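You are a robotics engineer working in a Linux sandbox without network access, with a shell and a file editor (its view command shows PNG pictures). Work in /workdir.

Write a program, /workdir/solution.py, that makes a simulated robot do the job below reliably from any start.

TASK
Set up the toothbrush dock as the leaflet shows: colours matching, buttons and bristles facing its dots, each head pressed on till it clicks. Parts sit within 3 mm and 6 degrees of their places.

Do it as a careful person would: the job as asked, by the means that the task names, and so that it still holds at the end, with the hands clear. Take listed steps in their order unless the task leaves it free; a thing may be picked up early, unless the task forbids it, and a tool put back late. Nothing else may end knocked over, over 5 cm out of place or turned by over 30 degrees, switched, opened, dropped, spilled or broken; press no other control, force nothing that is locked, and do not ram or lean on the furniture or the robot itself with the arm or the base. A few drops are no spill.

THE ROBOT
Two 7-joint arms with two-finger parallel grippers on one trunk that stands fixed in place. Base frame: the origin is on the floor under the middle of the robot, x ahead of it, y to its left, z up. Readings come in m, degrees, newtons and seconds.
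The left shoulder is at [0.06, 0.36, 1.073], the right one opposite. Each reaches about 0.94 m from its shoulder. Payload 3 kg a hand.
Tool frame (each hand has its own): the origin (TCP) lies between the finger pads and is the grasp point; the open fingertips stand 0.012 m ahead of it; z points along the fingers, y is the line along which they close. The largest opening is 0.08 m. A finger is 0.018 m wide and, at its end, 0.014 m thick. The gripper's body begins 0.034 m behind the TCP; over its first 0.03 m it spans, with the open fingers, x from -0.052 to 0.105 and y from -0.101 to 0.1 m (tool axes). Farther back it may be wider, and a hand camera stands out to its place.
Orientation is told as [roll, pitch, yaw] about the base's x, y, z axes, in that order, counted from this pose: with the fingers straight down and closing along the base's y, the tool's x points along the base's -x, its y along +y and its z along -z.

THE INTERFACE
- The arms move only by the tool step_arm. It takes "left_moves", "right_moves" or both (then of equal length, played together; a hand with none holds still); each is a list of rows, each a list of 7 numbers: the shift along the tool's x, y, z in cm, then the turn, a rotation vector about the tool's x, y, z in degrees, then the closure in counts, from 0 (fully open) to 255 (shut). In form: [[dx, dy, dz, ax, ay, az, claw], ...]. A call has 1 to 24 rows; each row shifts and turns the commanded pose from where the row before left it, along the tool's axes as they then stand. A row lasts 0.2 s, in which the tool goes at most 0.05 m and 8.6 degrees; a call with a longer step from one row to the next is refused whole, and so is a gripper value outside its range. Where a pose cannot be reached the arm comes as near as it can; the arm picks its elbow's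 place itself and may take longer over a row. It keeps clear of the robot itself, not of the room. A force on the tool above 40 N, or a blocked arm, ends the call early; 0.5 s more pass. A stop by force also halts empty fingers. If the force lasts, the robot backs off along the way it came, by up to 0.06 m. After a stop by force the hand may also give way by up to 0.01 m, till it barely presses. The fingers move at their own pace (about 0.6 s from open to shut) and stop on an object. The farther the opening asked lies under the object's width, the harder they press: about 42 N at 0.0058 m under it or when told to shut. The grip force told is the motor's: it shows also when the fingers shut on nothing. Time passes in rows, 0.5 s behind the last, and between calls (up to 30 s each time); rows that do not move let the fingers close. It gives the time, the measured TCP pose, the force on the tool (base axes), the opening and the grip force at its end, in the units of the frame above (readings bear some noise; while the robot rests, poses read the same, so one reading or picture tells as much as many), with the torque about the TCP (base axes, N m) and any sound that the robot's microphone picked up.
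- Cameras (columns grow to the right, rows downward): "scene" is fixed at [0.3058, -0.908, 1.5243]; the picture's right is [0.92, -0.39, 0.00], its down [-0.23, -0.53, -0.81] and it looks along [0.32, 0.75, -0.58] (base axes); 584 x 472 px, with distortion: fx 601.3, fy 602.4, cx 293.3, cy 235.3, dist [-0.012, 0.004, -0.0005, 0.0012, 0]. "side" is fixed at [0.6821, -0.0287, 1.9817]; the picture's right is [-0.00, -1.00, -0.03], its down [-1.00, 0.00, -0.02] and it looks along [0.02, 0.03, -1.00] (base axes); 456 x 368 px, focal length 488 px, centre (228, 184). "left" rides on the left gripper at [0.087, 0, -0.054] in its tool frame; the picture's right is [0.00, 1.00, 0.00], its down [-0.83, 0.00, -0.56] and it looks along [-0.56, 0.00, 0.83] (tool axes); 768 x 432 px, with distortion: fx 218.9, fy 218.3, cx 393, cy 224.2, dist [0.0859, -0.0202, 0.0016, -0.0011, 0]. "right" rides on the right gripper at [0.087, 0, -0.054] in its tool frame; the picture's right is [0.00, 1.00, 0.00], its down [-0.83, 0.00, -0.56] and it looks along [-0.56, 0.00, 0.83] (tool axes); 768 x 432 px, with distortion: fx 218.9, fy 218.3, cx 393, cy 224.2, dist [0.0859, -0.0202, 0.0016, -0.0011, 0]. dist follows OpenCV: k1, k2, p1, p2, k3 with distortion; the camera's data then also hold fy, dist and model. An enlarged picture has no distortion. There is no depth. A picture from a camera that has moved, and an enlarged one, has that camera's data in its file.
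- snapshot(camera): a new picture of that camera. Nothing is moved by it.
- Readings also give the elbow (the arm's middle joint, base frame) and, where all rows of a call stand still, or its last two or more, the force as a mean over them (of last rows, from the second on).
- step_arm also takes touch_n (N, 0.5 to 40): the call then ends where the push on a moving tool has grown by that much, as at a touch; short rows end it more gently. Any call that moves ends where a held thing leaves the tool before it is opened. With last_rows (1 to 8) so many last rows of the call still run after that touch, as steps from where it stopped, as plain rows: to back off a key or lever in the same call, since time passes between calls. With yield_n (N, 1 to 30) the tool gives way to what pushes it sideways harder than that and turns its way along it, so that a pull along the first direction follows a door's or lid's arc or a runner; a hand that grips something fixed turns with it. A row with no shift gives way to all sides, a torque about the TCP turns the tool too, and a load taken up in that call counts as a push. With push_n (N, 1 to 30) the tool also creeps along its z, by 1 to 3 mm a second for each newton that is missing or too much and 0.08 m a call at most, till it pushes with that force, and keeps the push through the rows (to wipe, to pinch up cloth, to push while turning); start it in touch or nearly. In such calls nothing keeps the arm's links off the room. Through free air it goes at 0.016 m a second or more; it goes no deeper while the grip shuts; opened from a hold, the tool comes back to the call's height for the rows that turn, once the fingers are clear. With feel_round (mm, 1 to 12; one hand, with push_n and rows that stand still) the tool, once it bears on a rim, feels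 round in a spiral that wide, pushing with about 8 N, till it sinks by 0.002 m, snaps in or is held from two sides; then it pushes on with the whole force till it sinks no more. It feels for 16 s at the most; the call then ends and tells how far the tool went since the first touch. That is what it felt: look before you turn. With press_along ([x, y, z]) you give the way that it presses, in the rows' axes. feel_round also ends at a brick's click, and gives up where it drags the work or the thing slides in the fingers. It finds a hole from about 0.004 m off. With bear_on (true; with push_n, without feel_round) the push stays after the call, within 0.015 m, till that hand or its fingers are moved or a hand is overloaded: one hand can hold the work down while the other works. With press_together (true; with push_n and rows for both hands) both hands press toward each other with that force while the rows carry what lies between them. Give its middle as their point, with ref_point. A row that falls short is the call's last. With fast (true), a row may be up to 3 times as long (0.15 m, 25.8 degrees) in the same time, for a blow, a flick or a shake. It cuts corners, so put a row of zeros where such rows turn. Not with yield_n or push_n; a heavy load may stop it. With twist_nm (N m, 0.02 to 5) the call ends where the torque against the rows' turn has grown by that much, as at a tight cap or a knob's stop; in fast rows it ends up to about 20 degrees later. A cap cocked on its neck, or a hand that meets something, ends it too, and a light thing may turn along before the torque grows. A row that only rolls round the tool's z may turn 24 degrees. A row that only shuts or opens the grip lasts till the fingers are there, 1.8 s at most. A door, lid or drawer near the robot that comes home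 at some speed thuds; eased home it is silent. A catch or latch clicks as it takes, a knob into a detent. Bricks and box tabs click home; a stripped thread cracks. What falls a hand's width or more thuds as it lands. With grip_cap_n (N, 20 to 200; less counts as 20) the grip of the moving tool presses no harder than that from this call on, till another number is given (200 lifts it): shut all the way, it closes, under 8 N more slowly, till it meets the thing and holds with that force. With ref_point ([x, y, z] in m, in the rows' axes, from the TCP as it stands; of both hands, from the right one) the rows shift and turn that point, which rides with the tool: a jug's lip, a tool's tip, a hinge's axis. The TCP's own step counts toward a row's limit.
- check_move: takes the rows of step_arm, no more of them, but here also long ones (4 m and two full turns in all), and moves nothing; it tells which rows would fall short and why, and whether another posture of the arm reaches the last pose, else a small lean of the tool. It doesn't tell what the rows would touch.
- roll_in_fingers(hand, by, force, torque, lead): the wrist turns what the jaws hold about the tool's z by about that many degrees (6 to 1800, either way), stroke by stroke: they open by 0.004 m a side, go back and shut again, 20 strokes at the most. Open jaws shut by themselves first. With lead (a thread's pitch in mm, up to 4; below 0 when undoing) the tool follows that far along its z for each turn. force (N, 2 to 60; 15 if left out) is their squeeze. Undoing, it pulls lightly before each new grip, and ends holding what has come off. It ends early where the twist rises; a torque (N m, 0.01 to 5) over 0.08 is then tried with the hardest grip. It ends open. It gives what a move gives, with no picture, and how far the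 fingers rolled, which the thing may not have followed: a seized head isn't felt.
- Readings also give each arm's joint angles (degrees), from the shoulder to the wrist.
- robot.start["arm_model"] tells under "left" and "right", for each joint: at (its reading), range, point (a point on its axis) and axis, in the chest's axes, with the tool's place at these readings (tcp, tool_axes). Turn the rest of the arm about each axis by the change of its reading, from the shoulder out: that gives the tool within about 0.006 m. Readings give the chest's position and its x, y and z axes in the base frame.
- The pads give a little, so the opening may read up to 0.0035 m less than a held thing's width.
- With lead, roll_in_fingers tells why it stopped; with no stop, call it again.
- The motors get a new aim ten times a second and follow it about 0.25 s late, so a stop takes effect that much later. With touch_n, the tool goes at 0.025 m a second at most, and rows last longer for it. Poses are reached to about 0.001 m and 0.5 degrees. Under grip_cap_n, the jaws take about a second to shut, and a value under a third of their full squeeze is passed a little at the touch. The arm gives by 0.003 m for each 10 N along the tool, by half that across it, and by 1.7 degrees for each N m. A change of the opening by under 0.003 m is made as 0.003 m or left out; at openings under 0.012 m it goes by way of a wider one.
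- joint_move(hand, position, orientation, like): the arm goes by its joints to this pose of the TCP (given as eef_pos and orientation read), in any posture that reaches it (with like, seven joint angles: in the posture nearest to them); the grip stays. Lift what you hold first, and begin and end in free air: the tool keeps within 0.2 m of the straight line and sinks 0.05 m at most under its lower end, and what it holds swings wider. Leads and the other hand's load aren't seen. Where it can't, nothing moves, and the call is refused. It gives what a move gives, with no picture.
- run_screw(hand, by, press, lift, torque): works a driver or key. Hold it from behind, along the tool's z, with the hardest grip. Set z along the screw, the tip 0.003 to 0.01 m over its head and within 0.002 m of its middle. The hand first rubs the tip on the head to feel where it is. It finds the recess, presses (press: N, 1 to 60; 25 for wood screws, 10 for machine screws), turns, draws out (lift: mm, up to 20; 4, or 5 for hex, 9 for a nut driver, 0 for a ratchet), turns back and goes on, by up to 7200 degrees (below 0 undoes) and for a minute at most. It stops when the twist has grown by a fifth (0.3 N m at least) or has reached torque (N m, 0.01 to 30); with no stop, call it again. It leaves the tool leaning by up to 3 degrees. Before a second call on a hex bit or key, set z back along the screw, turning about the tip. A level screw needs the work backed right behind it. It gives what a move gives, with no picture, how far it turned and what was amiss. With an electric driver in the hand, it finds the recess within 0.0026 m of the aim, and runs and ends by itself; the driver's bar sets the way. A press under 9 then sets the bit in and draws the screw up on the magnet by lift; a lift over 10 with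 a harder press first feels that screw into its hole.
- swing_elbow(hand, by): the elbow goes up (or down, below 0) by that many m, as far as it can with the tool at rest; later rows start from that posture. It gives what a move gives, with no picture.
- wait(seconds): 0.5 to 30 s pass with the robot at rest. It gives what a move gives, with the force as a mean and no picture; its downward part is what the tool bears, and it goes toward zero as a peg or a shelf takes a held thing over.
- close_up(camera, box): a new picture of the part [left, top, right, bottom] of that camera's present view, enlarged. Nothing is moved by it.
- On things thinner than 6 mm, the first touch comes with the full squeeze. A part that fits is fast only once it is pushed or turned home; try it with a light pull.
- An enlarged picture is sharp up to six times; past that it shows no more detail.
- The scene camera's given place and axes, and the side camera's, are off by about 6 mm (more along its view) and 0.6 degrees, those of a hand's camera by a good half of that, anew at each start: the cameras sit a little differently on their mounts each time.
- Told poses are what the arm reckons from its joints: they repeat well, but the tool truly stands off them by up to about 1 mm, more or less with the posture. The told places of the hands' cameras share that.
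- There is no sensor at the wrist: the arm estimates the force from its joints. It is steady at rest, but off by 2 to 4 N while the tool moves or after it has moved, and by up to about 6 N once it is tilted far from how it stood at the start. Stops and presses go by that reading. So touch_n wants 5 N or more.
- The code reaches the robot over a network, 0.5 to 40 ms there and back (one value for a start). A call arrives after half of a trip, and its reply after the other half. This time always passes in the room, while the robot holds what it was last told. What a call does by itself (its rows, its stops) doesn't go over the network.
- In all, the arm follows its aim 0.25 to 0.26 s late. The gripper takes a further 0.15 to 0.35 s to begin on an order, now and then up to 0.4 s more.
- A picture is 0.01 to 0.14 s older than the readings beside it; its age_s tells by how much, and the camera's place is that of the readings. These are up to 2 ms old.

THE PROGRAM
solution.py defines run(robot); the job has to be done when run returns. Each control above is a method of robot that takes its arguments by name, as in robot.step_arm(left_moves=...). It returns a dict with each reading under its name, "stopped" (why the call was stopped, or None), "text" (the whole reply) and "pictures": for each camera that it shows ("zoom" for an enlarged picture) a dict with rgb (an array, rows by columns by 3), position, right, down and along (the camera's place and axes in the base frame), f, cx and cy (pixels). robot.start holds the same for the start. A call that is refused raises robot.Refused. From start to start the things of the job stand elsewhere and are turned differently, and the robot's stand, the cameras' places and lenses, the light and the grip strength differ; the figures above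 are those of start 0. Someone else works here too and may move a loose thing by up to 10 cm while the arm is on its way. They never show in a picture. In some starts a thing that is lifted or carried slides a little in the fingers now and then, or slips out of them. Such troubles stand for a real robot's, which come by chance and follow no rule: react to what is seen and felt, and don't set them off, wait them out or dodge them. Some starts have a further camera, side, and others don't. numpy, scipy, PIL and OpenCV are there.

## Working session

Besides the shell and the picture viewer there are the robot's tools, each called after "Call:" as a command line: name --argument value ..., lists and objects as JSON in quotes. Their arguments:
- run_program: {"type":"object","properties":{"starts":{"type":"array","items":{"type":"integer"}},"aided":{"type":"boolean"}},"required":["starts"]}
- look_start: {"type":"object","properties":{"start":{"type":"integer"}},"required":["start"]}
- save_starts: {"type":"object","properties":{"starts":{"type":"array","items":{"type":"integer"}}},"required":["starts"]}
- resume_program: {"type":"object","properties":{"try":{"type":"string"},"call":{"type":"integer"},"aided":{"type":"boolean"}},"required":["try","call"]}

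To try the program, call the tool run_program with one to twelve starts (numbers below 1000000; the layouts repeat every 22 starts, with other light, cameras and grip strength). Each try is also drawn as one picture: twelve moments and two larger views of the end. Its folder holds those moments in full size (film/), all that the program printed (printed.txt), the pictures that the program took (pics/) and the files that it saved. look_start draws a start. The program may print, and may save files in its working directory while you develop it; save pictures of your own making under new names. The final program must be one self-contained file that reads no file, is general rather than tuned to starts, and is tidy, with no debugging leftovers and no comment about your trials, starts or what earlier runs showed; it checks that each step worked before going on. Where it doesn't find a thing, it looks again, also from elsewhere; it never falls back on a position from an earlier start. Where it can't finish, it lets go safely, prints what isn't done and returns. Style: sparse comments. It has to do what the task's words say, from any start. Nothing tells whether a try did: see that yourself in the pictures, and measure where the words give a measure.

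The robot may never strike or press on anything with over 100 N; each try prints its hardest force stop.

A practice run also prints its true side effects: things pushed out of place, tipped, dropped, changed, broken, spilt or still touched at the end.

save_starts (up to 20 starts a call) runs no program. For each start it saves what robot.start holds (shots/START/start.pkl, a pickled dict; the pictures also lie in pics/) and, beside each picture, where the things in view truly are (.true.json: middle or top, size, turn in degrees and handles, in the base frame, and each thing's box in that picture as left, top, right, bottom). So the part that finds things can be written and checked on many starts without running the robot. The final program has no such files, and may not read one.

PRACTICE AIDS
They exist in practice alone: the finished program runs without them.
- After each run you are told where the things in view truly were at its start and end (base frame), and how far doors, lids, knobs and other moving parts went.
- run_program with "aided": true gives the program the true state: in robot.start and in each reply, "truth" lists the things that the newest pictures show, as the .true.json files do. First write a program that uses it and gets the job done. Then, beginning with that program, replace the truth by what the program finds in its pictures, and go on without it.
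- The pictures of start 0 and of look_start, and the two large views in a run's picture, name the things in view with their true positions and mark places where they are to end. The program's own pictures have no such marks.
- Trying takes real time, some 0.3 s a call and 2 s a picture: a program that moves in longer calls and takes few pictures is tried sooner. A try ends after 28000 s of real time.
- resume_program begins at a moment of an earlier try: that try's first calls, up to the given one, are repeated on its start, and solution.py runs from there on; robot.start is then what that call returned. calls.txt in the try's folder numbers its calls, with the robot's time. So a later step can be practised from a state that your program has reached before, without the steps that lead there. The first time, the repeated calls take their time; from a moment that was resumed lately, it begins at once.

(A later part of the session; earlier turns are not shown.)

```bash
cd /workdir && cat src/d_scene.py
```

```text
HUES = {"blue": 221, "pink": 335, "green": 113, "orange": 22}
OWN_HUES = {"head": 194, "timer": 45}
BLOB_AREAS = {"handle": (500, 5000), "ring": (70, 700), "head": (15, 250), "timer": (250, 1200)}
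STANDING = {"handle": (0.2, 0.01), "ring": (0.3, 0.01), "head": (0.6, 12), "timer": (0.2, 0.01)}
SEAT_HEIGHTS = {"ring": 118 * MM, "head": 126 * MM}
PERCHES = {"ring": (0, 8 * MM), "head": (0, 15 * MM)}


class Part:
    def __init__(self, kind, colour=None):
        self.kind, self.colour, self.shape = kind, colour, SHAPES[kind]
        self.hue = OWN_HUES.get(kind) or HUES.get(colour)
        self.pose = self.hole = None
        self.front_known = kind != "handle"
        self.not_at, self.failed_grasps = [], []

    def __str__(self):
        return f"{self.colour} {self.kind}" if self.colour else self.kind

    @property
    def points(self):
        return apply(self.pose, self.shape.cloud)

    @property
    def middle(self):
        return apply(self.pose, self.shape.middle)

    @property
    def upright(self):
        return self.pose[2, 2] > 0.9

    def adopt(self, fit):
        stayed = self.pose is not None and near(self.pose, fit.pose, 0.005, 10)
        self.pose, self.front_known = fit.pose, fit.front_known or (stayed and self.front_known)


def face_button(part, T, views):
    """The pose spun so that x points at the button, or None if no view shows it."""
    spins = np.radians(np.arange(0, 360, 2))
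    spots = np.array([(0, 0), (3, 0), (-3, 0), (0, 3), (0, -3), (0, 9), (0, -9), (8.5, 3), (-8.5, 3)])
    around = spins[:, None] + spots[:, 0] / 13
    points = apply(T, np.dstack([13 * np.cos(around), 13 * np.sin(around), 79.6 + spots[:, 1] + 0 * around]) * MM)
    outward = unit(points[:, 0] - apply(T, 79.6 * MM * Z))
    total, count = np.zeros(len(spins)), np.full(len(spins), 0.05)
    for view in views:
        eye = view.camera[:3, 3]
        toward = unit(eye - points[:, 0] - np.outer((eye - points[:, 0]) @ T[:3, 2], T[:3, 2]))
        weight = np.clip((toward * outward).sum(1) - 0.3, 0, 1) * view.shows(points[:, 0])
        tint = view.pick(view.tint(part.hue), view.project(points))
        total += weight * (np.sort(tint[:, 5:])[:, 1:].mean(1) - tint[:, :5].mean(1))
        count += weight
    contrast = gaussian_filter1d(total / count, 3, mode="wrap")
    peaks = np.flatnonzero((contrast > 0.3) & (contrast == maximum_filter1d(contrast, 15, mode="wrap")))
    guesses = [T @ pose(axes=turn(Z, 2 * peak)) for peak in peaks]
    fits = [Fit(BUTTON, S, views, (0.01, 0.01, 1, 0.01, 0.01, 6), screens=[(BODY, S)]) for S in guesses]
    best = max(fits, key=lambda fit: fit.support, default=None)
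    return best.start @ pose(axes=turn(Z, best.step[5])) if best and best.support > 0.62 else None


def with_front(part, fit):
    """Notes whether the fit tells the part's front, which for a handle takes its button."""
    facing = face_button(part, fit.pose, fit.views) if part.kind == "handle" and fit.quality > 0.3 else None
    if facing is not None:
        fit.start = fit.start @ inverse(fit.pose) @ facing
    fit.front_known = part.kind != "handle" or facing is not None
    return fit


class Scene:
    """What is known of the table and of the things on it."""

    def __init__(self):
        self.table, self.front = 0.74, 0.0
        self.dock, self.colours = Part("dock"), []
        self.trays, self.fittings, self.fixtures = [], [], []
        self.parts = [Part(kind, colour) for kind in ("handle", "ring") for colour in HUES]
        self.parts += [Part("head") for _ in HUES] + [Part("timer")]

    def tray_at(self, place):
        return next((i for i, T in enumerate(self.trays) if (np.abs(apply(inverse(T), place)[:2]) < TRAY_HALF).all()), None)

    def floor(self, place):
        return self.table + TRAY_FLOOR * (self.tray_at(place) is not None)

    def rest_height(self, place):
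        on_dock = (np.abs(apply(inverse(self.dock.pose), place) - DOCK.middle) < DOCK.high - DOCK.middle)[:2].all()
        return self.dock.pose[2, 3] if on_dock else self.floor(place)

    def things(self, without=()):
        """Shapes and poses of all that may be in the way."""
        found = [(TRAY_WALLS, T) for T in self.trays] + self.fixtures
        found += [(shape, self.trays[i] @ local) for shape, i, local in self.fittings]
        return found + [(p.shape, p.pose) for p in [self.dock, *self.parts] if p.pose is not None and p not in without]

    def screens(self, part, T):
        return [(shape, S) for shape, S in self.things([part])
                if shape not in (TRAY_WALLS, PEG, LEAFLET) and gap(S, T)[0] < 0.3]

    def occupant(self, kind, hole):
        return next((p for p in self.parts if p.kind == kind and p.hole == hole), None)

    def hosts(self, T):
        """The handle, if any, on which a part with this pose sits."""
        return [p for p in self.parts if p.kind == "handle" and p.hole is not None
                and np.linalg.norm(p.pose[:2, 3] - T[:2, 3]) < 0.012]

    def seat(self, kind, hole):
        T = self.dock.pose @ pose((0, (hole - 2) * HOLE_PITCH, -HOLE_DEPTH))
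        if kind in SEAT_HEIGHTS:
            T[:3, 3] = apply(self.occupant("handle", hole).pose, SEAT_HEIGHTS[kind] * Z)
        return T

    def move_dock(self, T):
        for part in self.parts:
            if part.hole is not None:
                part.pose = T @ inverse(self.dock.pose) @ part.pose
        self.dock.pose = T

    def fit_dock(self, T, views, shift):
        screens = self.screens(self.dock, T) if self.dock.pose is not None and near(T, self.dock.pose, 0.01, 10) else ()
        return Fit(DOCK_FACE, T, views, (shift, shift, 0.01, 0.01, 0.01, shift / 2), screens=screens)

    def fit(self, part, T, views, shift=3.0, rise=1.0, lean=0.0):
        """Fits a part that rests about there."""
        if T[2, 2] > 0.9:
            above = T[2, 3] - self.rest_height(T[:3, 3])
            if not lean and -4 * MM < above < (1 if part.kind == "head" else 3) * MM:
                T, rise = raised(T, -above), rise if part.kind == "head" else 0.25
            tilt, spin = STANDING[part.kind]
            frame, spread = T, (shift, shift, rise, max(tilt, lean), max(tilt, lean), spin)
        else:
            level = unit(np.cross(Z, T[:3, 2]))
            frame = pose(apply(T, part.shape.middle), np.c_[level, np.cross(T[:3, 2], level), T[:3, 2]])
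            spread = (shift, max(rise, 2), 1.5 * shift, max(lean, 3), 1.5 * shift, 15 if part.kind == "head" else 0.01)
        return with_front(part, Fit(part.shape, T, views, spread, part.hue, frame, self.screens(part, T)))

    def guesses(self, part, view, lying):
        """Resting poses that would put the part's colour where the view has a blob of it."""
        shape, eye = part.shape, view.camera[:3, 3]
        mask = cv2.morphologyEx(np.uint8(view.tint(part.hue) > 0.5), cv2.MORPH_CLOSE, np.ones((3, 3)))
        _, _, stats, centres = cv2.connectedComponentsWithStats(mask)
        spins = range(0, 360, 30) if part.kind == "head" else [180]
        rests = [turn(Z, spin) for spin in spins]
        if lying:
            rests = [turn(Z, way) @ turn(Y, 90) @ turn(Z, spin) for way in range(0, 360, 15)
                     for spin in ((90, 180, 270) if part.kind == "head" else [0])]
        coloured = shape.tint[shape.tint[:, 2] > 0.07, :3] if part.kind == "timer" else shape.tint[:, :3]
        centre, (least, most) = coloured.mean(0), BLOB_AREAS[part.kind]
        for area, pixel in zip(stats[1:, 4], centres[1:]):
            group = []
            for R in rests if area > 8 else ():
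                above = R[2] @ centre - (shape.cloud @ R[2]).min()
                place = view.at_height(pixel, self.table + above)
                place = view.at_height(pixel, self.rest_height(place) + above)
                size = area * ((place - eye) @ view.camera[:3, 2] / view.focal / MM) ** 2
                if not (least < size < most and self.front < place[0] < 0.95 and abs(place[1]) < 0.75):
                    break
                group.append(pose(place - R @ centre, R))
            if group:
                yield group

    def promise(self, part, T, views):
        sightings = [Sighting(view, part.shape, T, T, ()) for view in views]
        return sum(s.scores(np.zeros((1, 6)), part.hue, 4 if s.scale > 2 else 2)[0] for s in sightings if s.count >= 12)

    def spot(self, part, views, lying):
        """Fits of the things like the part that the views show."""
        fits = []
        for view in views:
            for group in self.guesses(part, view, lying):
                middle = apply(group[0], part.shape.middle)
                if any(f.quality > 0.62 and np.linalg.norm(f.middle - middle) < 0.02 for f in fits):
                    continue
                showing = best_views(views, middle) or [view]
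                if len(group) > 1:
                    group = sorted(group, key=lambda T: -self.promise(part, T, showing))[:3]
                fits += [self.fit(part, T, showing, 2 + 40 * part.shape.size, 1.5) for T in group]
        return fits

    def find(self, wanted, views, least):
        """Gives each of these like parts its own place, or none."""
        part, others = wanted[0], [p for p in self.parts if p.kind == wanted[0].kind and p not in wanted]
        known = [p.pose for p in wanted if p.pose is not None]
        known += [raised(self.seat(part.kind, hole), up) for hole in range(4) for up in PERCHES.get(part.kind, ())
                  if self.occupant("handle", hole) and not self.occupant(part.kind, hole)]
        doubts = [place for p in wanted for place in p.not_at]
        earlier = [p.pose for p in wanted]
        for p in wanted:
            p.pose = None
        fits = [self.fit(part, T, best_views(views, apply(T, part.shape.middle)), 2) for T in known]
        for lying in (False, True):
            fits += self.spot(part, views, lying)
            worth = [f.quality + 0.04 * f.front_known + 0.03 * (i < len(known))
                     - 0.2 * sum(np.linalg.norm(f.middle - place) < 0.01 for place in doubts) for i, f in enumerate(fits)]
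            taken, chosen = [p.middle for p in others if p.pose is not None], []
            for i in np.argsort(worth)[::-1]:
                if len(chosen) < len(wanted) and worth[i] > least and all(
                        np.linalg.norm(fits[i].middle - place) > 0.016 for place in taken):
                    taken.append(fits[i].middle)
                    chosen.append(i)
            if len(chosen) == len(wanted) and worth[chosen[-1]] > 0.6:
                break
        for p, T, i in zip(wanted, earlier, chosen):
            p.pose = T
            p.adopt(fits[i])

    def read_parts(self, views, least, skip=()):
        loose = [p for p in self.parts if p.hole is None and p not in skip]
        for _, group in itertools.groupby(loose, str):
            self.find(list(group), views, least)
        if not self.fittings:
            self.note_fittings()

    def note_fittings(self):
        """The trays have a cup or a stand under each upright part, and pegs in front of the heads."""
        standing = [(p, self.tray_at(p.middle)) for p in self.parts if p.pose is not None and p.kind != "ring" and p.upright]
        standing = [(p, i) for p, i in standing if i is not None]
        for p, i in standing:
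            foot = pose([*p.pose[:2, 3], self.table + TRAY_FLOOR])
            self.fittings.append((PEG if p.kind == "head" else CUP, i, inverse(self.trays[i]) @ foot))
        for i in {i for p, i in standing if p.kind == "head"}:
            self.fittings += [(PEG, i, pose((-0.06, y, TRAY_FLOOR))) for y in (-0.072, -0.024, 0.024, 0.072)]

    def read_dock(self, views):
        places = Plan(views, self.table + DOCK_HEIGHT).search(DOCK, 0, range(0, 360, 3))
        guesses = [T for _, T in itertools.islice(places, 4)] + ([] if self.dock.pose is None else [self.dock.pose])
        fits = [self.fit_dock(T, best_views(views, T[:3, 3]), 3) for T in guesses]
        dots = [self.read_dots(fit.pose, views) for fit in fits]
        best = int(np.argmax([fit.support + sureness for fit, (sureness, _) in zip(fits, dots)]))
        if dots[best][0] < 0.4:
            raise Trouble("the dock is not in sight")
        self.move_dock(fits[best].pose)
        self.colours = self.colours or dots[best][1]

    def read_dots(self, T, views):
        """How clearly the four dots show on a dock with this pose, and their colours."""
        seen = np.zeros((4, len(HUES)))
        for hole, view in itertools.product(range(4), views):
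            points = apply(T, np.array(turned((0, 2.5), sides=8)) * MM + (DOT_AHEAD, (hole - 2) * HOLE_PITCH, 0))
            if view.shows(points).all():
                seen[hole] = np.maximum(seen[hole], [view.pick(view.tint(h), view.project(points)).mean() for h in HUES.values()])
        order = max(itertools.permutations(range(4)), key=lambda order: seen[range(4), order].sum())
        return seen[range(4), order].mean(), [list(HUES)[i] for i in order]

    def read_table(self, views):
        trays = []
        for score, T in itertools.islice(Plan(views, self.table + 0.016).search(TRAY_RIM, 0.016, np.arange(-45, 45, 1.5)), 60):
            if len(trays) < 2 and score > 0.45 and all(gap(T, other)[0] > 0.2 for other in trays):
                trays.append(Fit(TRAY_RIM, T, views, (2, 2, 0.1, 0.01, 0.01, 1)).pose)
        if len(trays) < 2:
            raise Trouble("the trays are not in sight")
        self.trays = sorted(trays, key=lambda T: T[1, 3])
        if self.fixtures:
            return
        depths = np.concatenate([apply(T, TRAY_RIM.cloud)[:, 0] for T in trays] + [self.dock.points[:, 0]])
        self.fixtures = [(LEAFLET, pose((depths.max() + 0.005, np.mean([T[1, 3] for T in trays]), self.table)))]
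        for score, T in itertools.islice(Plan(views, self.table + 0.09).search(TUB, 0.09, range(-20, 20, 2)), 60):
            if score > 0.6 and T[0, 3] > 0.8 and all(abs(T[1, 3] - tray[1, 3]) > 0.19 for tray in trays):
                self.fixtures.append((TUB, T))
                break
        top = Plan(views, self.table)
        across = np.percentile(cv2.dilate(-top.edges[:, 200:650, 0], np.ones((5, 1))), 35, axis=1)
        xs = top.CORNER[0] + top.CELL * np.arange(len(across))
        edge = xs[(across > 0.4) & (xs < depths.min() + 0.01)]
        self.front = edge.max() - 2 * top.CELL if len(edge) else depths.min()

    def balance(self, arm, views):
        """Sets the camera's colour gains so that the table looks grey."""
        grid = np.array(box(np.arange(0.62, 0.85, 0.01), np.arange(-0.5, 0.5, 0.01), [self.table]))
        pixels = np.vstack([v.pick(v.rgb, v.project(grid[v.shows(grid)])) for v in views if v.arm is arm])
        low, high = np.percentile(pixels.sum(1), [50, 80])
        grey = pixels[(pixels.sum(1) >= low) & (pixels.sum(1) <= high)].mean(0)
        arm.gains = np.float32(grey.mean() / grey)
```

```bash
cd /workdir && cat src/e_plan.py
```

```text
# Height of the grip on the part's axis, width there, and opening for the approach, in millimetres.
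GRIPS = {"dock": (-1, 27, 34), "handle": (116, 22, 34), "ring": (4, 20, 31), "head": (71, 11.5, 25), "timer": (80, 25.5, 38)}
LYING_GRIPS = {"handle": (98, 24, 38), "ring": (4, 20, 31), "head": (48, 7, 24), "timer": (60, 25, 38)}
TILTS = {"dock": (12,), "handle": (12, 25), "ring": (12, 24), "head": (12, 25), "timer": (15, 28, 40)}
Grasp = collections.namedtuple("Grasp", "cost hand width opening")
Choice = collections.namedtuple("Choice", "cost arm start grasp goal")


def shortfall(value, wanted, scale):
    return (np.maximum(wanted - value, 0) / scale) ** 2


def spun(T, by=10):
    return [T @ pose(axes=turn(Z, spin)) for spin in range(0, 360, by)]


class Space:
    """The room that the known things leave free."""
    CELL, MARGIN = 4 * MM, 20 * MM

    def __init__(self, scene, without=()):
        self.scene = scene
        self.points = np.vstack([np.empty((0, 3))] + [apply(T, shape.cloud) for shape, T in scene.things(without)])
        self.tree = cKDTree(self.points)
        heights = np.full((250, 500), scene.table + TRAY_FLOOR)
        np.maximum.at(heights, self.cells(self.points), self.points[:, 2])
        self.heights = cv2.dilate(heights, cv2.getStructuringElement(cv2.MORPH_ELLIPSE, (9, 9)))

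    def cells(self, points):
        return tuple(np.clip((points[:, :2] - (0.3, -1)) / self.CELL, 0, (249, 499)).astype(int).T)

    def safe_height(self, T, body):
        """The least height of a hand so placed at which the body's points clear all things."""
        points = apply(T, body)
        return T[2, 3] + (self.heights[self.cells(points)] - points[:, 2]).max() + self.MARGIN

    def above(self, T, body):
        return raised(T, max(self.safe_height(T, body) - T[2, 3], 0))

    def route(self, arm, goal):
        """Hand poses that rise, cross and sink, no higher than the things on the way ask for."""
        line, body = [arm.aim] + arm.between(arm.aim, goal, 0.025, 7), arm.body
        needed = maximum_filter1d([self.safe_height(T, body) for T in line], 3)
        needed = np.maximum(needed, [T[2, 3] for T in line])
        if arm.load is None and np.linalg.norm(goal[:2, 3] - arm.aim[:2, 3]) > 0.04:
            needed = np.maximum(needed, self.scene.table + 0.19)
        heights = np.minimum(np.maximum.accumulate(needed), np.maximum.accumulate(needed[::-1])[::-1])
        crossing = [raised(T, z - T[2, 3]) for T, z in zip(line, heights)]
        return crossing[:1] + crossing + crossing[-1:] + [goal]

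    def crowding(self, T, width, opening):
        """A cost for how near the hand comes to things while it opens or shuts here."""
        boxes = hand_boxes(opening)
        lowest = T[2, 3] + (boxes * T[2, :3, None]).min(2).sum(1) - self.scene.floor(T[:3, 3])
        if lowest[:6].min() < 0.3 * MM or lowest[6:].min() < 8 * MM:
            return np.inf
        boxes[:3, 1, 0], boxes[3:6, 1, 1] = width / 2, -width / 2
        local = apply(inverse(T), self.points[self.tree.query_ball_point(apply(T, -0.1 * Z), 0.2)])
        gaps = np.full(len(boxes), 0.02)
        for i, (low, high) in enumerate(boxes.transpose(0, 2, 1)):
            beyond = np.maximum(np.maximum(low - local, local - high), 0)
            gaps[i] = np.sqrt(np.einsum("ni,ni->n", beyond, beyond).min(initial=1))
        least = min(gaps[:6].min(), gaps[6:].min() - 3 * MM)
        return shortfall(least, 10 * MM, 5 * MM) if least > MM else np.inf

    def blocks_view(self, T, place):
        eye = apply(T, CAMERA_PLACE)
        ray = place + np.outer(np.arange(0.012, np.linalg.norm(eye - place), 0.003), unit(eye - place))
        return self.tree.query(ray, distance_upper_bound=0.004)[0].min(initial=1) < 0.004

    def costs(self, arms, part, poses, grasp, loaded):
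        """For each arm and each pose of the part, the cost of holding it there with this grasp."""
        hands = np.array(poses) @ grasp.hand
        found = np.array([arm.strain(hands) for arm in arms])
        body = np.vstack([HAND.cloud, apply(inverse(grasp.hand), part.shape.cloud)])
        for i in np.flatnonzero(np.isfinite(found).any(0)):
            found[:, i] += self.crowding(hands[i], grasp.width, grasp.opening)
            if np.isfinite(found[:, i]).any():
                over = self.above(hands[i], body)
                eye = hands[i] if loaded else raised(hands[i], 0.05)
                found[:, i] += 1.5 * self.blocks_view(eye, apply(poses[i], part.shape.middle * [1, 1, not loaded]))
                for k, arm in enumerate(arms):
                    room = self.tree.query(arm.forearm(hands[i]), distance_upper_bound=0.1)[0].min()
                    found[k, i] += arm.strain(over) + (shortfall(room, 0.09, 0.02) if room > 0.068 else np.inf)
        return found


def grasps(part, floor):
    """The ways to hold the part, with the hand's pose in its frame, cheapest first."""
    height, width, opening = np.array((GRIPS if part.upright else LYING_GRIPS)[part.kind]) * MM
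    tilts = [0] + [sign * tilt for tilt in TILTS[part.kind] for sign in (1, -1)]
    places, headings = [height * Z], range(0, 360, 10) if part.kind == "handle" else [180]
    if part.kind in ("head", "dock"):
        headings = [0, 180]
    if part.kind == "dock":
        places = [(0, side * HOLE_PITCH / 2, height) for side in (1, -1)]
    ways = list(itertools.product(headings, tilts))
    if not part.upright:
        down = bearing(-part.pose[2, :3])
        ways = [(down + flip, sign * tilt) for flip, sign in ((0, 1), (180, -1)) for tilt in (45, 60, 75, 90)]
    bottom, found = max(part.points[:, 2].min(), floor), []
    for place, (heading, tilt), aside in itertools.product(places, ways, (0, 4, -4) if part.kind == "ring" else (0,)):
        hand = part.pose @ pose(place, hand_axes(heading, tilt)) @ pose(aside * MM * X)
        lift = max(bottom + 1.5 * MM - apply(hand, np.array([(9, 0, 12), (-9, 0, 12)]) * MM)[:, 2].min(), 0)
        cost = 0.15 * abs(aside) + 100 * lift
        if part.upright:
            cost += (tilt / (13 if part.kind in ("ring", "dock") else 22)) ** 2
        if part.kind in ("handle", "head"):
            cost += min(shortfall(-abs(wrap(heading - 180)), -35, 22), 2.5 if part.kind == "handle" else 1)
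        found.append(Grasp(cost, inverse(part.pose) @ raised(hand, lift), width, opening))
    if part.kind != "dock":
        found += [grasp._replace(cost=grasp.cost + 1.5, opening=width + 5.5 * MM) for grasp in found]
    return sorted(found, key=lambda grasp: grasp.cost)


def choose(scene, arms, part, goals, without=()):
    """The best arm, grasp and goal for taking the part to one of the goals, or None."""
    if not goals:
        return None
    starts = spun(part.pose) if part.kind in ("ring", "timer") and part.upright else [part.pose]
    here, there = (Space(scene, [part, *without, *scene.hosts(T)]) for T in (part.pose, goals[0]))
    best = Choice(np.inf, None, None, None, None)
    for grasp in grasps(part, scene.floor(part.middle)):
        if grasp.cost >= best.cost:
            break
        taking = here.costs(arms, part, starts, grasp, False)
        if taking.min() + grasp.cost >= best.cost:
            continue
        putting = there.costs(arms, part, goals, grasp, True)
        takes, puts = np.array(starts) @ grasp.hand, np.array(goals) @ grasp.hand
        taking += [3 * sum(near(T, bad, 0.008, 25) for bad in part.failed_grasps) for T in takes]
        for arm, take, put in zip(arms, taking, putting):
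            twists = arm.twist(takes)[0]
            detour = np.abs(twists - arm.twist(arm.aim)[0]) / 300 + np.linalg.norm(part.middle - arm.aim[:3, 3])
            total = grasp.cost + (take + detour)[:, None] + put + np.abs(twists[:, None] - arm.twist(puts)[0]) / 500
            i, k = np.unravel_index(total.argmin(), total.shape)
            if total[i, k] < best.cost:
                best = Choice(total[i, k], arm, starts[i], grasp, goals[k])
    return best if best.arm else None


def free_places(scene, arms, part):
    """Upright poses for the part at roomy spots of the table or the trays."""
    right, left = (T[1, 3] for T in scene.trays)
    spots = np.array(box(np.arange(scene.front + 0.05, 0.84, 0.015), np.arange(right - 0.12, left + 0.12, 0.015), [scene.table + 0.1]))
    others = np.vstack([p.points for p in [scene.dock, *scene.parts] if p.pose is not None and p is not part])
    room = cKDTree(Space(scene, [part]).points[:, :2]).query(spots[:, :2])[0]
    cost = np.where(room > 0.022, shortfall(room, 0.04, 0.012), np.inf) + shortfall(spots[:, 0], scene.front + 0.09, 0.03)
    cost += shortfall(cKDTree(others[:, :2]).query(spots[:, :2])[0], 0.12, 0.035)
    cost += 3 * np.linalg.norm(spots - part.middle, axis=1)
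    for arm in arms:
        strain = arm.strain(np.array([pose(spot, hand_axes(-45 * arm.side)) for spot in spots]))
        cost += strain if arm.load else np.minimum(strain, 2)
    found = []
    for _ in range(6):
        spot = spots[cost.argmin()]
        if np.isfinite(cost.min()):
            found += spun(pose([*spot[:2], scene.floor(spot)]), 20)
        cost[np.linalg.norm(spots - spot, axis=1) < 0.06] = np.inf
    return found


def dock_places(scene, arms):
    """Poses, best first, in which the dock stands free with its holes in easy reach of both arms."""
    z, reach = scene.table + DOCK_HEIGHT, pose((0, 0, 0.19), hand_axes(180))
    poses = np.array([pose((x, y, z), turn(Z, heading)) for x in np.arange(scene.front + 0.06, 0.76, 0.01)
                      for y in np.arange(-0.2, 0.2, 0.01) for heading in range(-45, 46, 15)])
    cost = sum(np.minimum(arm.strain(poses @ pose((0, y * HOLE_PITCH, 0)) @ reach), 6) for arm in arms for y in (-2, 1))
    outline = np.array(slab(42, 125, 16, (0, 0)))[::4] * MM + 6 * MM * X
    outline = np.vstack([outline, np.array(box((-36, 48), range(-100, 101, 20), [0])) * MM])
    points = (outline @ poses[:, :3, :3].transpose(0, 2, 1) + poses[:, None, :3, 3])[..., :2]
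    room = cKDTree(Space(scene, [scene.dock]).points[:, :2]).query(points, distance_upper_bound=0.06)[0].min(1)
    inside = points[..., 0].min(1) - scene.front
    cost += shortfall(room, 0.04, 0.02) + shortfall(inside, 0.07, 0.035) + np.abs(poses[:, 1, 0]) / 2
    usable = (room > 0.011) & (inside > 0.015)
    return [poses[i] for i in np.argsort(cost) if usable[i] and scene.tray_at(poses[i, :3, 3]) is None][:20]
```

```bash
cd /workdir && cat src/f_job.py
```

```text
STEPS = ([("handle", hole) for hole in range(4)] + [(kind, hole) for kind in ("ring", "head") for hole in (3, 2, 1, 0)]
         + [("timer", 4)])
# Heights over the seat in millimetres: of the rim, of a free way in, and below which the part counts as in.
ENTRIES = {"handle": (22, 0, 9), "timer": (22, 0, 9), "ring": (8, 0, 2.5), "head": (21, 12, 18)}
IN_HAND = {"handle": (1, 0.4, 0.6, 0.5, 1, 0.3), "timer": (1, 0.4, 0.6, 0.5, 1, 0.3),
           "ring": (1, 0.4, 0.1, 0.2, 0.2, 0.2), "head": (1, 0.4, 0.6, 0.7, 1.5, 3)}
# How much better a part has to fit elsewhere in the fingers to count as having slid.
SLIDE_MARGINS = {"handle": 0.02, "timer": 0.05, "ring": 0.16, "head": 0.14}
# The hands' x, y, heading and tilt for each round of looking over the table.
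SURVEYS = [[(0.66, 0.4, 0, -15), (0.66, 0.2, 0, -15), (0.62, 0, 0, -15),
            (0.62, -0.05, 0, -15), (0.66, -0.3, 0, -15), (0.66, -0.56, 0, -15)],
           [(0.7, 0.3, 0, -30), (0.68, 0.08, -100, -20), (0.68, -0.12, 100, -20), (0.7, -0.42, 0, -30)],
           [(0.56, 0.3, 0, 0), (0.66, 0.1, -160, -10), (0.66, -0.2, 160, -10), (0.56, -0.42, 0, 0)]]


class Job:
    def __init__(self, robot):
        self.arms = [Arm(robot, "left"), Arm(robot, "right")]
        self.scene = Scene()

    @property
    def holder(self):
        return next((arm for arm in self.arms if arm.load), None)

    def follow(self, arm, goal):
        if not arm.move(*Space(self.scene, [arm.load]).route(arm, goal)):
            raise Trouble(f"the {arm.name} hand was stopped on its way")
        if not near(arm.pose, goal, 0.004, 1.5):
            arm.aim = arm.pose
            arm.move(goal)
        if not near(arm.pose, goal, 0.015, 5):
            arm.aim = arm.pose
            raise Trouble(f"the {arm.name} hand does not get there")

    def park(self, arm):
        if gap(arm.aim, arm.rest)[0] > 0.01:
            self.follow(arm, arm.rest)

    def travel(self, arm, goal):
        for other in self.arms:
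            if other is not arm:
                self.park(other)
        self.follow(arm, goal)

    def hover(self, arm, T):
        self.travel(arm, Space(self.scene, [arm.load]).above(T, arm.body))

    def view_from(self, arm, T, points=None):
        """Looks from there, or from as near as the arm gets with ease."""
        for _ in range(20):
            if arm.strain(T) > 0.6:
                T = pose(0.01 * unit((arm.shoulder - T[:3, 3]) * (1, 1, 0))) @ T
        self.hover(arm, T)
        return arm.look(points)

    def look_round(self, places):
        views = []
        for x, y, heading, tilt in places:
            arm = self.arms[int(y < 0)]
            if arm.load is None and arm.opening < 0.08:
                self.hover(arm, raised(arm.aim, max(1.0 - arm.aim[2, 3], 0)))
                arm.grip(0.08)
            views.append(self.view_from(arm, pose((x, y, 1.07), hand_axes(heading, tilt))))
        return views

    def calibrate(self, arm):
        dock, views = self.scene.dock.pose, []
        place = (min(dock[0, 3] - 0.07, 0.66), dock[1, 3] + 0.04 * arm.side, dock[2, 3] + 0.18)
        for heading, tilt in ((0, -20), (0, 25), (-120 * arm.side, 0), (45 * arm.side, 0)):
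            views.append(self.view_from(arm, pose(place, hand_axes(heading, tilt)), self.scene.dock.points))
        for spread in ((5, 5, 4, 0.5, 0.5, 1.5), (1, 1, 1, 0.3, 0.3, 0.5)):
            fits = [Fit(DOCK_FACE, dock, [view], spread) for view in views]
            dock, misfit = calibrate(arm, fits, dock)
        if misfit > 0.8 or min(fit.support for fit in fits) < 0.45:
            arm.mount = np.zeros(6)
            raise Trouble("the views of the dock do not agree")
        self.scene.dock.pose, arm.table = dock, dock[2, 3] - DOCK_HEIGHT

    def survey(self):
        """Finds all things anew, from further places as long as some are missing."""
        scene, views = self.scene, []
        carried = [arm.load for arm in self.arms]
        for places, least in zip(SURVEYS, (0.52, 0.48, 0.4)):
            views += self.look_round(places)
            for arm in self.arms:
                scene.balance(arm, views)
            try:
                scene.read_dock(views)
                for arm in self.arms[::-1]:
                    if arm.table is None:
                        self.calibrate(arm)
                scene.table = np.mean([arm.table for arm in self.arms])
                for arm in self.arms:
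                    arm.mount[:3] += (arm.table - scene.table) * arm.camera[2, :3]
                    arm.table = scene.table
                scene.dock.pose[2, 3] = scene.table + DOCK_HEIGHT
                scene.read_table(views)
            except Trouble:
                if places is SURVEYS[-1]:
                    raise
                continue
            scene.read_parts(views, least, carried)
            if all(part.pose is not None for part in scene.parts):
                return

    def locate(self, arm, part):
        """Takes a close look at a part that should lie below the hand."""
        view = arm.look(part.points)
        if part.kind == "dock":
            fit = self.scene.fit_dock(part.pose, [view], 3)
        else:
            fit = self.scene.fit(part, part.pose, [view], 2.5, 0.7)
            if fit.quality < 0.7:
                askew = self.scene.fit(part, part.pose, [view], 4, 3, 7)
                fit = askew if askew.quality > fit.quality + 0.12 else fit
        if fit.quality < 0.45:
            part.not_at.append(part.middle)
            raise Trouble(f"the {part} is not where it was")
        part.adopt(fit)

    def pick(self, part, goals):
        """Takes the part in a way that suits one of the goals and gives that choice, or None if there is no way."""
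        for looks in range(6):
            choice = choose(self.scene, self.arms, part, goals)
            if choice is None:
                return None
            arm, take = choice.arm, choice.start @ choice.grasp.hand
            if looks and near(level_with(take, arm.aim), arm.aim, 0.012, 25) and (part.front_known or not part.upright):
                break
            self.hover(arm, take)
            arm.grip(choice.grasp.opening)
            self.locate(arm, part)
            if not part.front_known and part.upright:
                part.pose = part.pose @ pose(axes=turn(Z, 110))
        else:
            raise Trouble(f"no clear view of the {part}")
        part.pose = choice.start
        if arm.opening != choice.grasp.opening:
            arm.grip(choice.grasp.opening)
        arm.reach(level_with(take, arm.pose))
        arm.lower(raised(take, 0.012))
        if arm.lower(take) < 2.5 * MM:
            arm.grip(0)
            if -4.5 * MM < arm.width - choice.grasp.width < 3 * MM:
                arm.load, arm.held, part.hole = part, inverse(arm.pose) @ part.pose, None
                arm.held[1, 3] -= apply(arm.held, choice.grasp.hand[:3, 3])[1]
                if part.kind == "dock":
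                    # The walls of its holes set the dock square to the fingers.
                    arm.held = pose(axes=turn(swing(arm.held[:3, 2], -Z), 1)) @ arm.held
                arm.gripped = arm.held
                arm.move(raised(arm.aim, 0.024), step=0.008)
                return choice
            arm.grip(choice.grasp.opening)
        part.failed_grasps.append(take)
        raise Trouble(f"the {part} was not gripped")

    def fit_load(self, arm, view):
        """Finds how the part sits in the fingers, also after it has slid."""
        part, T = arm.load, view.hand @ arm.gripped
        screens, spread = self.scene.screens(part, T), IN_HAND[part.kind]
        best = unmoved = Fit(part.shape, T, [view], spread, part.hue, view.hand, screens)
        for pivots in ((0,), (9, -9)):
            for slide, pivot in itertools.product((0, 4, 9, 15, 23, -5), pivots):
                guess = raised(view.hand @ pose(axes=turn(Y, pivot)) @ arm.gripped, -slide * MM)
                fit = Fit(part.shape, guess, [view], (1.2, 0.6, 2.2, 1, 3.5, spread[5]), part.hue, view.hand, screens)
                if fit.quality > max(best.quality, unmoved.quality + SLIDE_MARGINS[part.kind]):
                    best = fit
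            if best.quality > 0.7:
                break
        if best.quality < 0.35:
            raise Trouble(f"the {part} cannot be made out in the fingers")
        part.pose = with_front(part, best).pose
        arm.held = inverse(view.hand) @ part.pose
        if best is not unmoved or part.kind == "handle":
            arm.gripped = arm.held

    def fit_seat(self, kind, hole, view):
        scene = self.scene
        if kind in SEAT_HEIGHTS:
            handle = scene.occupant("handle", hole)
            screens = scene.screens(handle, handle.pose)
            fit = Fit(handle.shape, handle.pose, [view], (1.5, 1.5, 0.01, 0.01, 0.01, 0.01), handle.hue, None, screens)
            if fit.quality < 0.4:
                raise Trouble(f"the {handle} is not where it was")
            handle.pose = fit.pose
        else:
            fit = scene.fit_dock(scene.dock.pose, [view], 1.5)
            if fit.support < 0.45:
                raise Trouble("the dock is not where it was")
            scene.move_dock(fit.pose)

    def look_at_seat(self, arm, part, hole):
        wide, deep = (0.012, 0.025) if part.kind in SEAT_HEIGHTS else (0.04, 0)
        around = apply(self.scene.seat(part.kind, hole), box((-wide, wide), (-wide, wide), (-deep, 0.025)))
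        return arm.look(np.vstack([part.points, around]))

    def press(self, arm):
        """Pushes the held head down in small steps until it clicks."""
        unloaded, start = arm.force[2], arm.pose[2, 3]
        while not arm.clicked and arm.force[2] - unloaded < 32 and start - arm.aim[2, 3] < 0.055:
            if not arm.move(raised(arm.aim, -2.5 * MM)):
                break
        arm.move(level_with(arm.aim, arm.pose))
        return arm.clicked

    def release(self, arm, opening):
        arm.load = None
        arm.grip(opening)
        self.hover(arm, arm.aim)

    def insert(self, arm, hole, choice):
        scene, part = self.scene, arm.load
        rim, free, inside = np.array(ENTRIES[part.kind]) * MM
        spin = pose(axes=scene.seat(part.kind, hole)[:3, :3].T @ choice.goal[:3, :3])

        def target(height):
            return raised(scene.seat(part.kind, hole) @ spin, height) @ inverse(arm.held)

        def line_up():
            view = self.look_at_seat(arm, part, hole)
            self.fit_load(arm, view)
            self.fit_seat(part.kind, hole, view)
            room = Space(scene, [part, *scene.hosts(part.pose)]).crowding(target(0), arm.width, arm.width + 3 * MM)
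            if np.isinf(room + arm.strain(target(0))):
                raise Trouble(f"the {part} sits badly in the fingers")

        self.hover(arm, target(0))
        line_up()
        arm.reach(level_with(target(0), arm.pose))
        for shift in ((0, 0), (0, 0), (1, 0), (-1, 0), (0, 1), (0, -1), (2, 0), (-2, 0)):
            if arm.lower(target(rim + 5 * MM)) > 3 * MM:
                raise Trouble(f"the {part} met something on its way down")
            line_up()
            aside = pose(np.r_[1.2 * MM * arm.pose[:2, :2] @ shift, 0])
            arm.reach(aside @ target(rim + 3 * MM))
            arm.clicked = False
            height = free + arm.lower(aside @ target(free), 6)
            if height < inside and (part.kind != "head" or self.press(arm)):
                break
            if abs(height - rim) < 4 * MM:
                # A touch on the rim tells the part's true height in the fingers.
                arm.gripped = arm.held = inverse(arm.pose) @ raised(part.pose, rim - height)
            arm.move(raised(arm.aim, max(target(rim + 6 * MM)[2, 3] - arm.pose[2, 3], 0)), step=0.006)
        else:
            raise Trouble(f"the {part} does not go in")
        self.release(arm, choice.grasp.opening)
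        self.verify(arm, part, hole)

    def verify(self, arm, part, hole):
        """Looks whether a part that was let go sits as it should."""
        scene = self.scene
        part.pose = scene.seat(part.kind, hole)
        for _ in range(2):
            view = self.look_at_seat(arm, part, hole)
            self.fit_seat(part.kind, hole, view)
            seat = scene.seat(part.kind, hole)
            seated, high = (scene.fit(part, raised(seat, up), [view], 0.7, 0.5) for up in (0, 8 * MM))
            fit = high if high.quality > seated.quality + 0.08 else seated
            if fit.front_known:
                break
            self.hover(arm, seat @ pose(0.15 * Z, hand_axes(180)))
        part.pose, part.front_known = fit.pose, fit.front_known
        facing = part.kind != "handle" or (fit.front_known and angle(fit.pose[:3, 0], seat[:3, 0]) < 3.5)
        if fit.quality < 0.35 or gap(fit.pose, seat)[0] > 2.8 * MM or not facing:
            raise Trouble(f"the {part} does not sit right")
        part.hole, part.pose = hole, pose((*fit.pose[:2, 3], seat[2, 3]), seat[:3, :3])

    def put_down(self, arm, goals):
        """Stands the held part on the best of these poses."""
        part = arm.load
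        if not goals:
            raise Trouble(f"there is no room for the {part}")
        grasp = Grasp(0, inverse(arm.held), arm.width, arm.width + 0.014)
        costs = Space(self.scene, [part]).costs([arm], part, goals, grasp, True)[0] + np.arange(len(goals)) / 30
        goal = goals[costs.argmin()]
        if np.isinf(costs.min()):
            level = pose(goal[:3, 3], hand_axes(arm.twist(goal)[1])) @ arm.held
            goal = raised(level, goal[2, 3] - apply(level, part.shape.cloud)[:, 2].min())
        self.hover(arm, goal @ grasp.hand)
        if part.kind != "dock":
            with contextlib.suppress(Trouble):
                self.fit_load(arm, arm.look(part.points))
        target = goal @ inverse(arm.held)
        arm.reach(level_with(target, arm.pose))
        if arm.lower(raised(target, -0.001), 15 if part.kind == "dock" else 5) > 0.008:
            raise Trouble(f"something is in the way of the {part}")
        self.release(arm, grasp.opening if part.kind != "dock" else GRIPS["dock"][2] * MM)
        part.pose = goal
        self.locate(arm, part)

    def set_aside(self, part):
        goals = free_places(self.scene, self.arms, part)
        choice = self.pick(part, goals)
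        if choice:
            self.put_down(choice.arm, [choice.goal] + goals)
        return choice

    def make_way(self, part, goals):
        """Stands the part up where both arms reach it, or else moves a neighbour off."""
        scene = self.scene
        near = [p for p in scene.parts if p is not part and p.hole is None and p.pose is not None]
        near = sorted(near, key=lambda p: np.linalg.norm(p.middle - part.middle))[:4]
        for group in [*itertools.combinations(near, 1), *itertools.combinations(near, 2)] if part.upright else ():
            if choose(scene, self.arms, part, goals, group) and self.set_aside(group[0]):
                return
        if not any(self.set_aside(p) for p in [part, *near[:1]]):
            raise Trouble(f"there is no way to take the {part}")

    def place_dock(self):
        scene = self.scene
        goals = dock_places(scene, self.arms)
        if not goals or any(near(scene.dock.pose, T, 0.015, 10) for T in goals[:5]):
            return
        choice = self.pick(scene.dock, goals[:1]) or self.pick(scene.dock, goals)
        if choice:
            self.put_down(choice.arm, [choice.goal])

    def install(self, kind, hole):
        scene = self.scene
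        for _ in range(4):
            parts = [p for p in scene.parts if p.kind == kind and p.hole is None and p.pose is not None
                     and (p.colour is None or p.colour == scene.colours[hole])]
            if not parts:
                raise Trouble(f"a {kind} is missing")
            seat = scene.seat(kind, hole)
            for part in parts:
                if kind == "head" and gap(part.pose, seat)[0] < 4 * MM:
                    # It has clicked on, so a pull would lift the handle with it.
                    part.hole = hole
                    return
            goals = spun(seat) if kind in ("ring", "timer") else [seat]
            for part in sorted(parts, key=lambda p: (not p.upright, np.linalg.norm(p.middle - seat[:3, 3]))):
                choice = self.pick(part, goals) if part.front_known or part.upright else None
                if choice:
                    return self.insert(choice.arm, hole, choice)
            self.make_way(part, goals)
        raise Trouble(f"no {kind} can be brought to its place")

    def empty_hands(self):
        arm = self.holder
        if arm is None:
            return
        arm.grip(0)
        if arm.load.kind == "dock":
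            return self.put_down(arm, dock_places(self.scene, self.arms))
        with contextlib.suppress(Trouble):
            self.fit_load(arm, arm.look(arm.load.points))
        self.put_down(arm, free_places(self.scene, self.arms, arm.load))

    def recover(self):
        """Frees the hands and looks over the table again."""
        with contextlib.suppress(Trouble):
            self.empty_hands()
        if self.holder is None or self.holder.load.kind != "dock":
            self.survey()
        self.empty_hands()

    def persist(self, step, *arguments):
        for attempt in range(7):
            try:
                if attempt:
                    self.recover()
                return step(*arguments)
            except Trouble as trouble:
                print(f"Trouble: {trouble}.")
        raise Trouble("giving up")

    def undone(self):
        return [(kind, hole) for kind, hole in STEPS if not self.scene.occupant(kind, hole)]

    def work(self):
        for arm in self.arms:
            x, y, z = arm.aim[:3, 3]
            arm.move(pose((x, np.clip(y, -0.45, 0.45), z), arm.aim[:3, :3]))
        self.persist(self.survey)
        self.persist(self.place_dock)
        for kind, hole in STEPS:
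            self.persist(self.install, kind, hole)

    def withdraw(self):
        with contextlib.suppress(Trouble):
            self.empty_hands()
        for arm in self.arms:
            with contextlib.suppress(Trouble):
                if arm.load:
                    arm.lower(raised(arm.pose, self.scene.table - arm.load.points[:, 2].min()), 15)
                    self.release(arm, min(arm.width + 0.012, 0.08))
        for arm in self.arms:
            with contextlib.suppress(Trouble):
                self.park(arm)


def run(robot):
    job = Job(robot)
    try:
        job.work()
    except Exception as error:
        print(f"Stopped: {error}.")
    job.withdraw()
    missing = ", ".join(f"{kind} at hole {hole + 1}" for kind, hole in job.undone())
    print(f"Not done: {missing}." if missing else "The dock is set up.")
```

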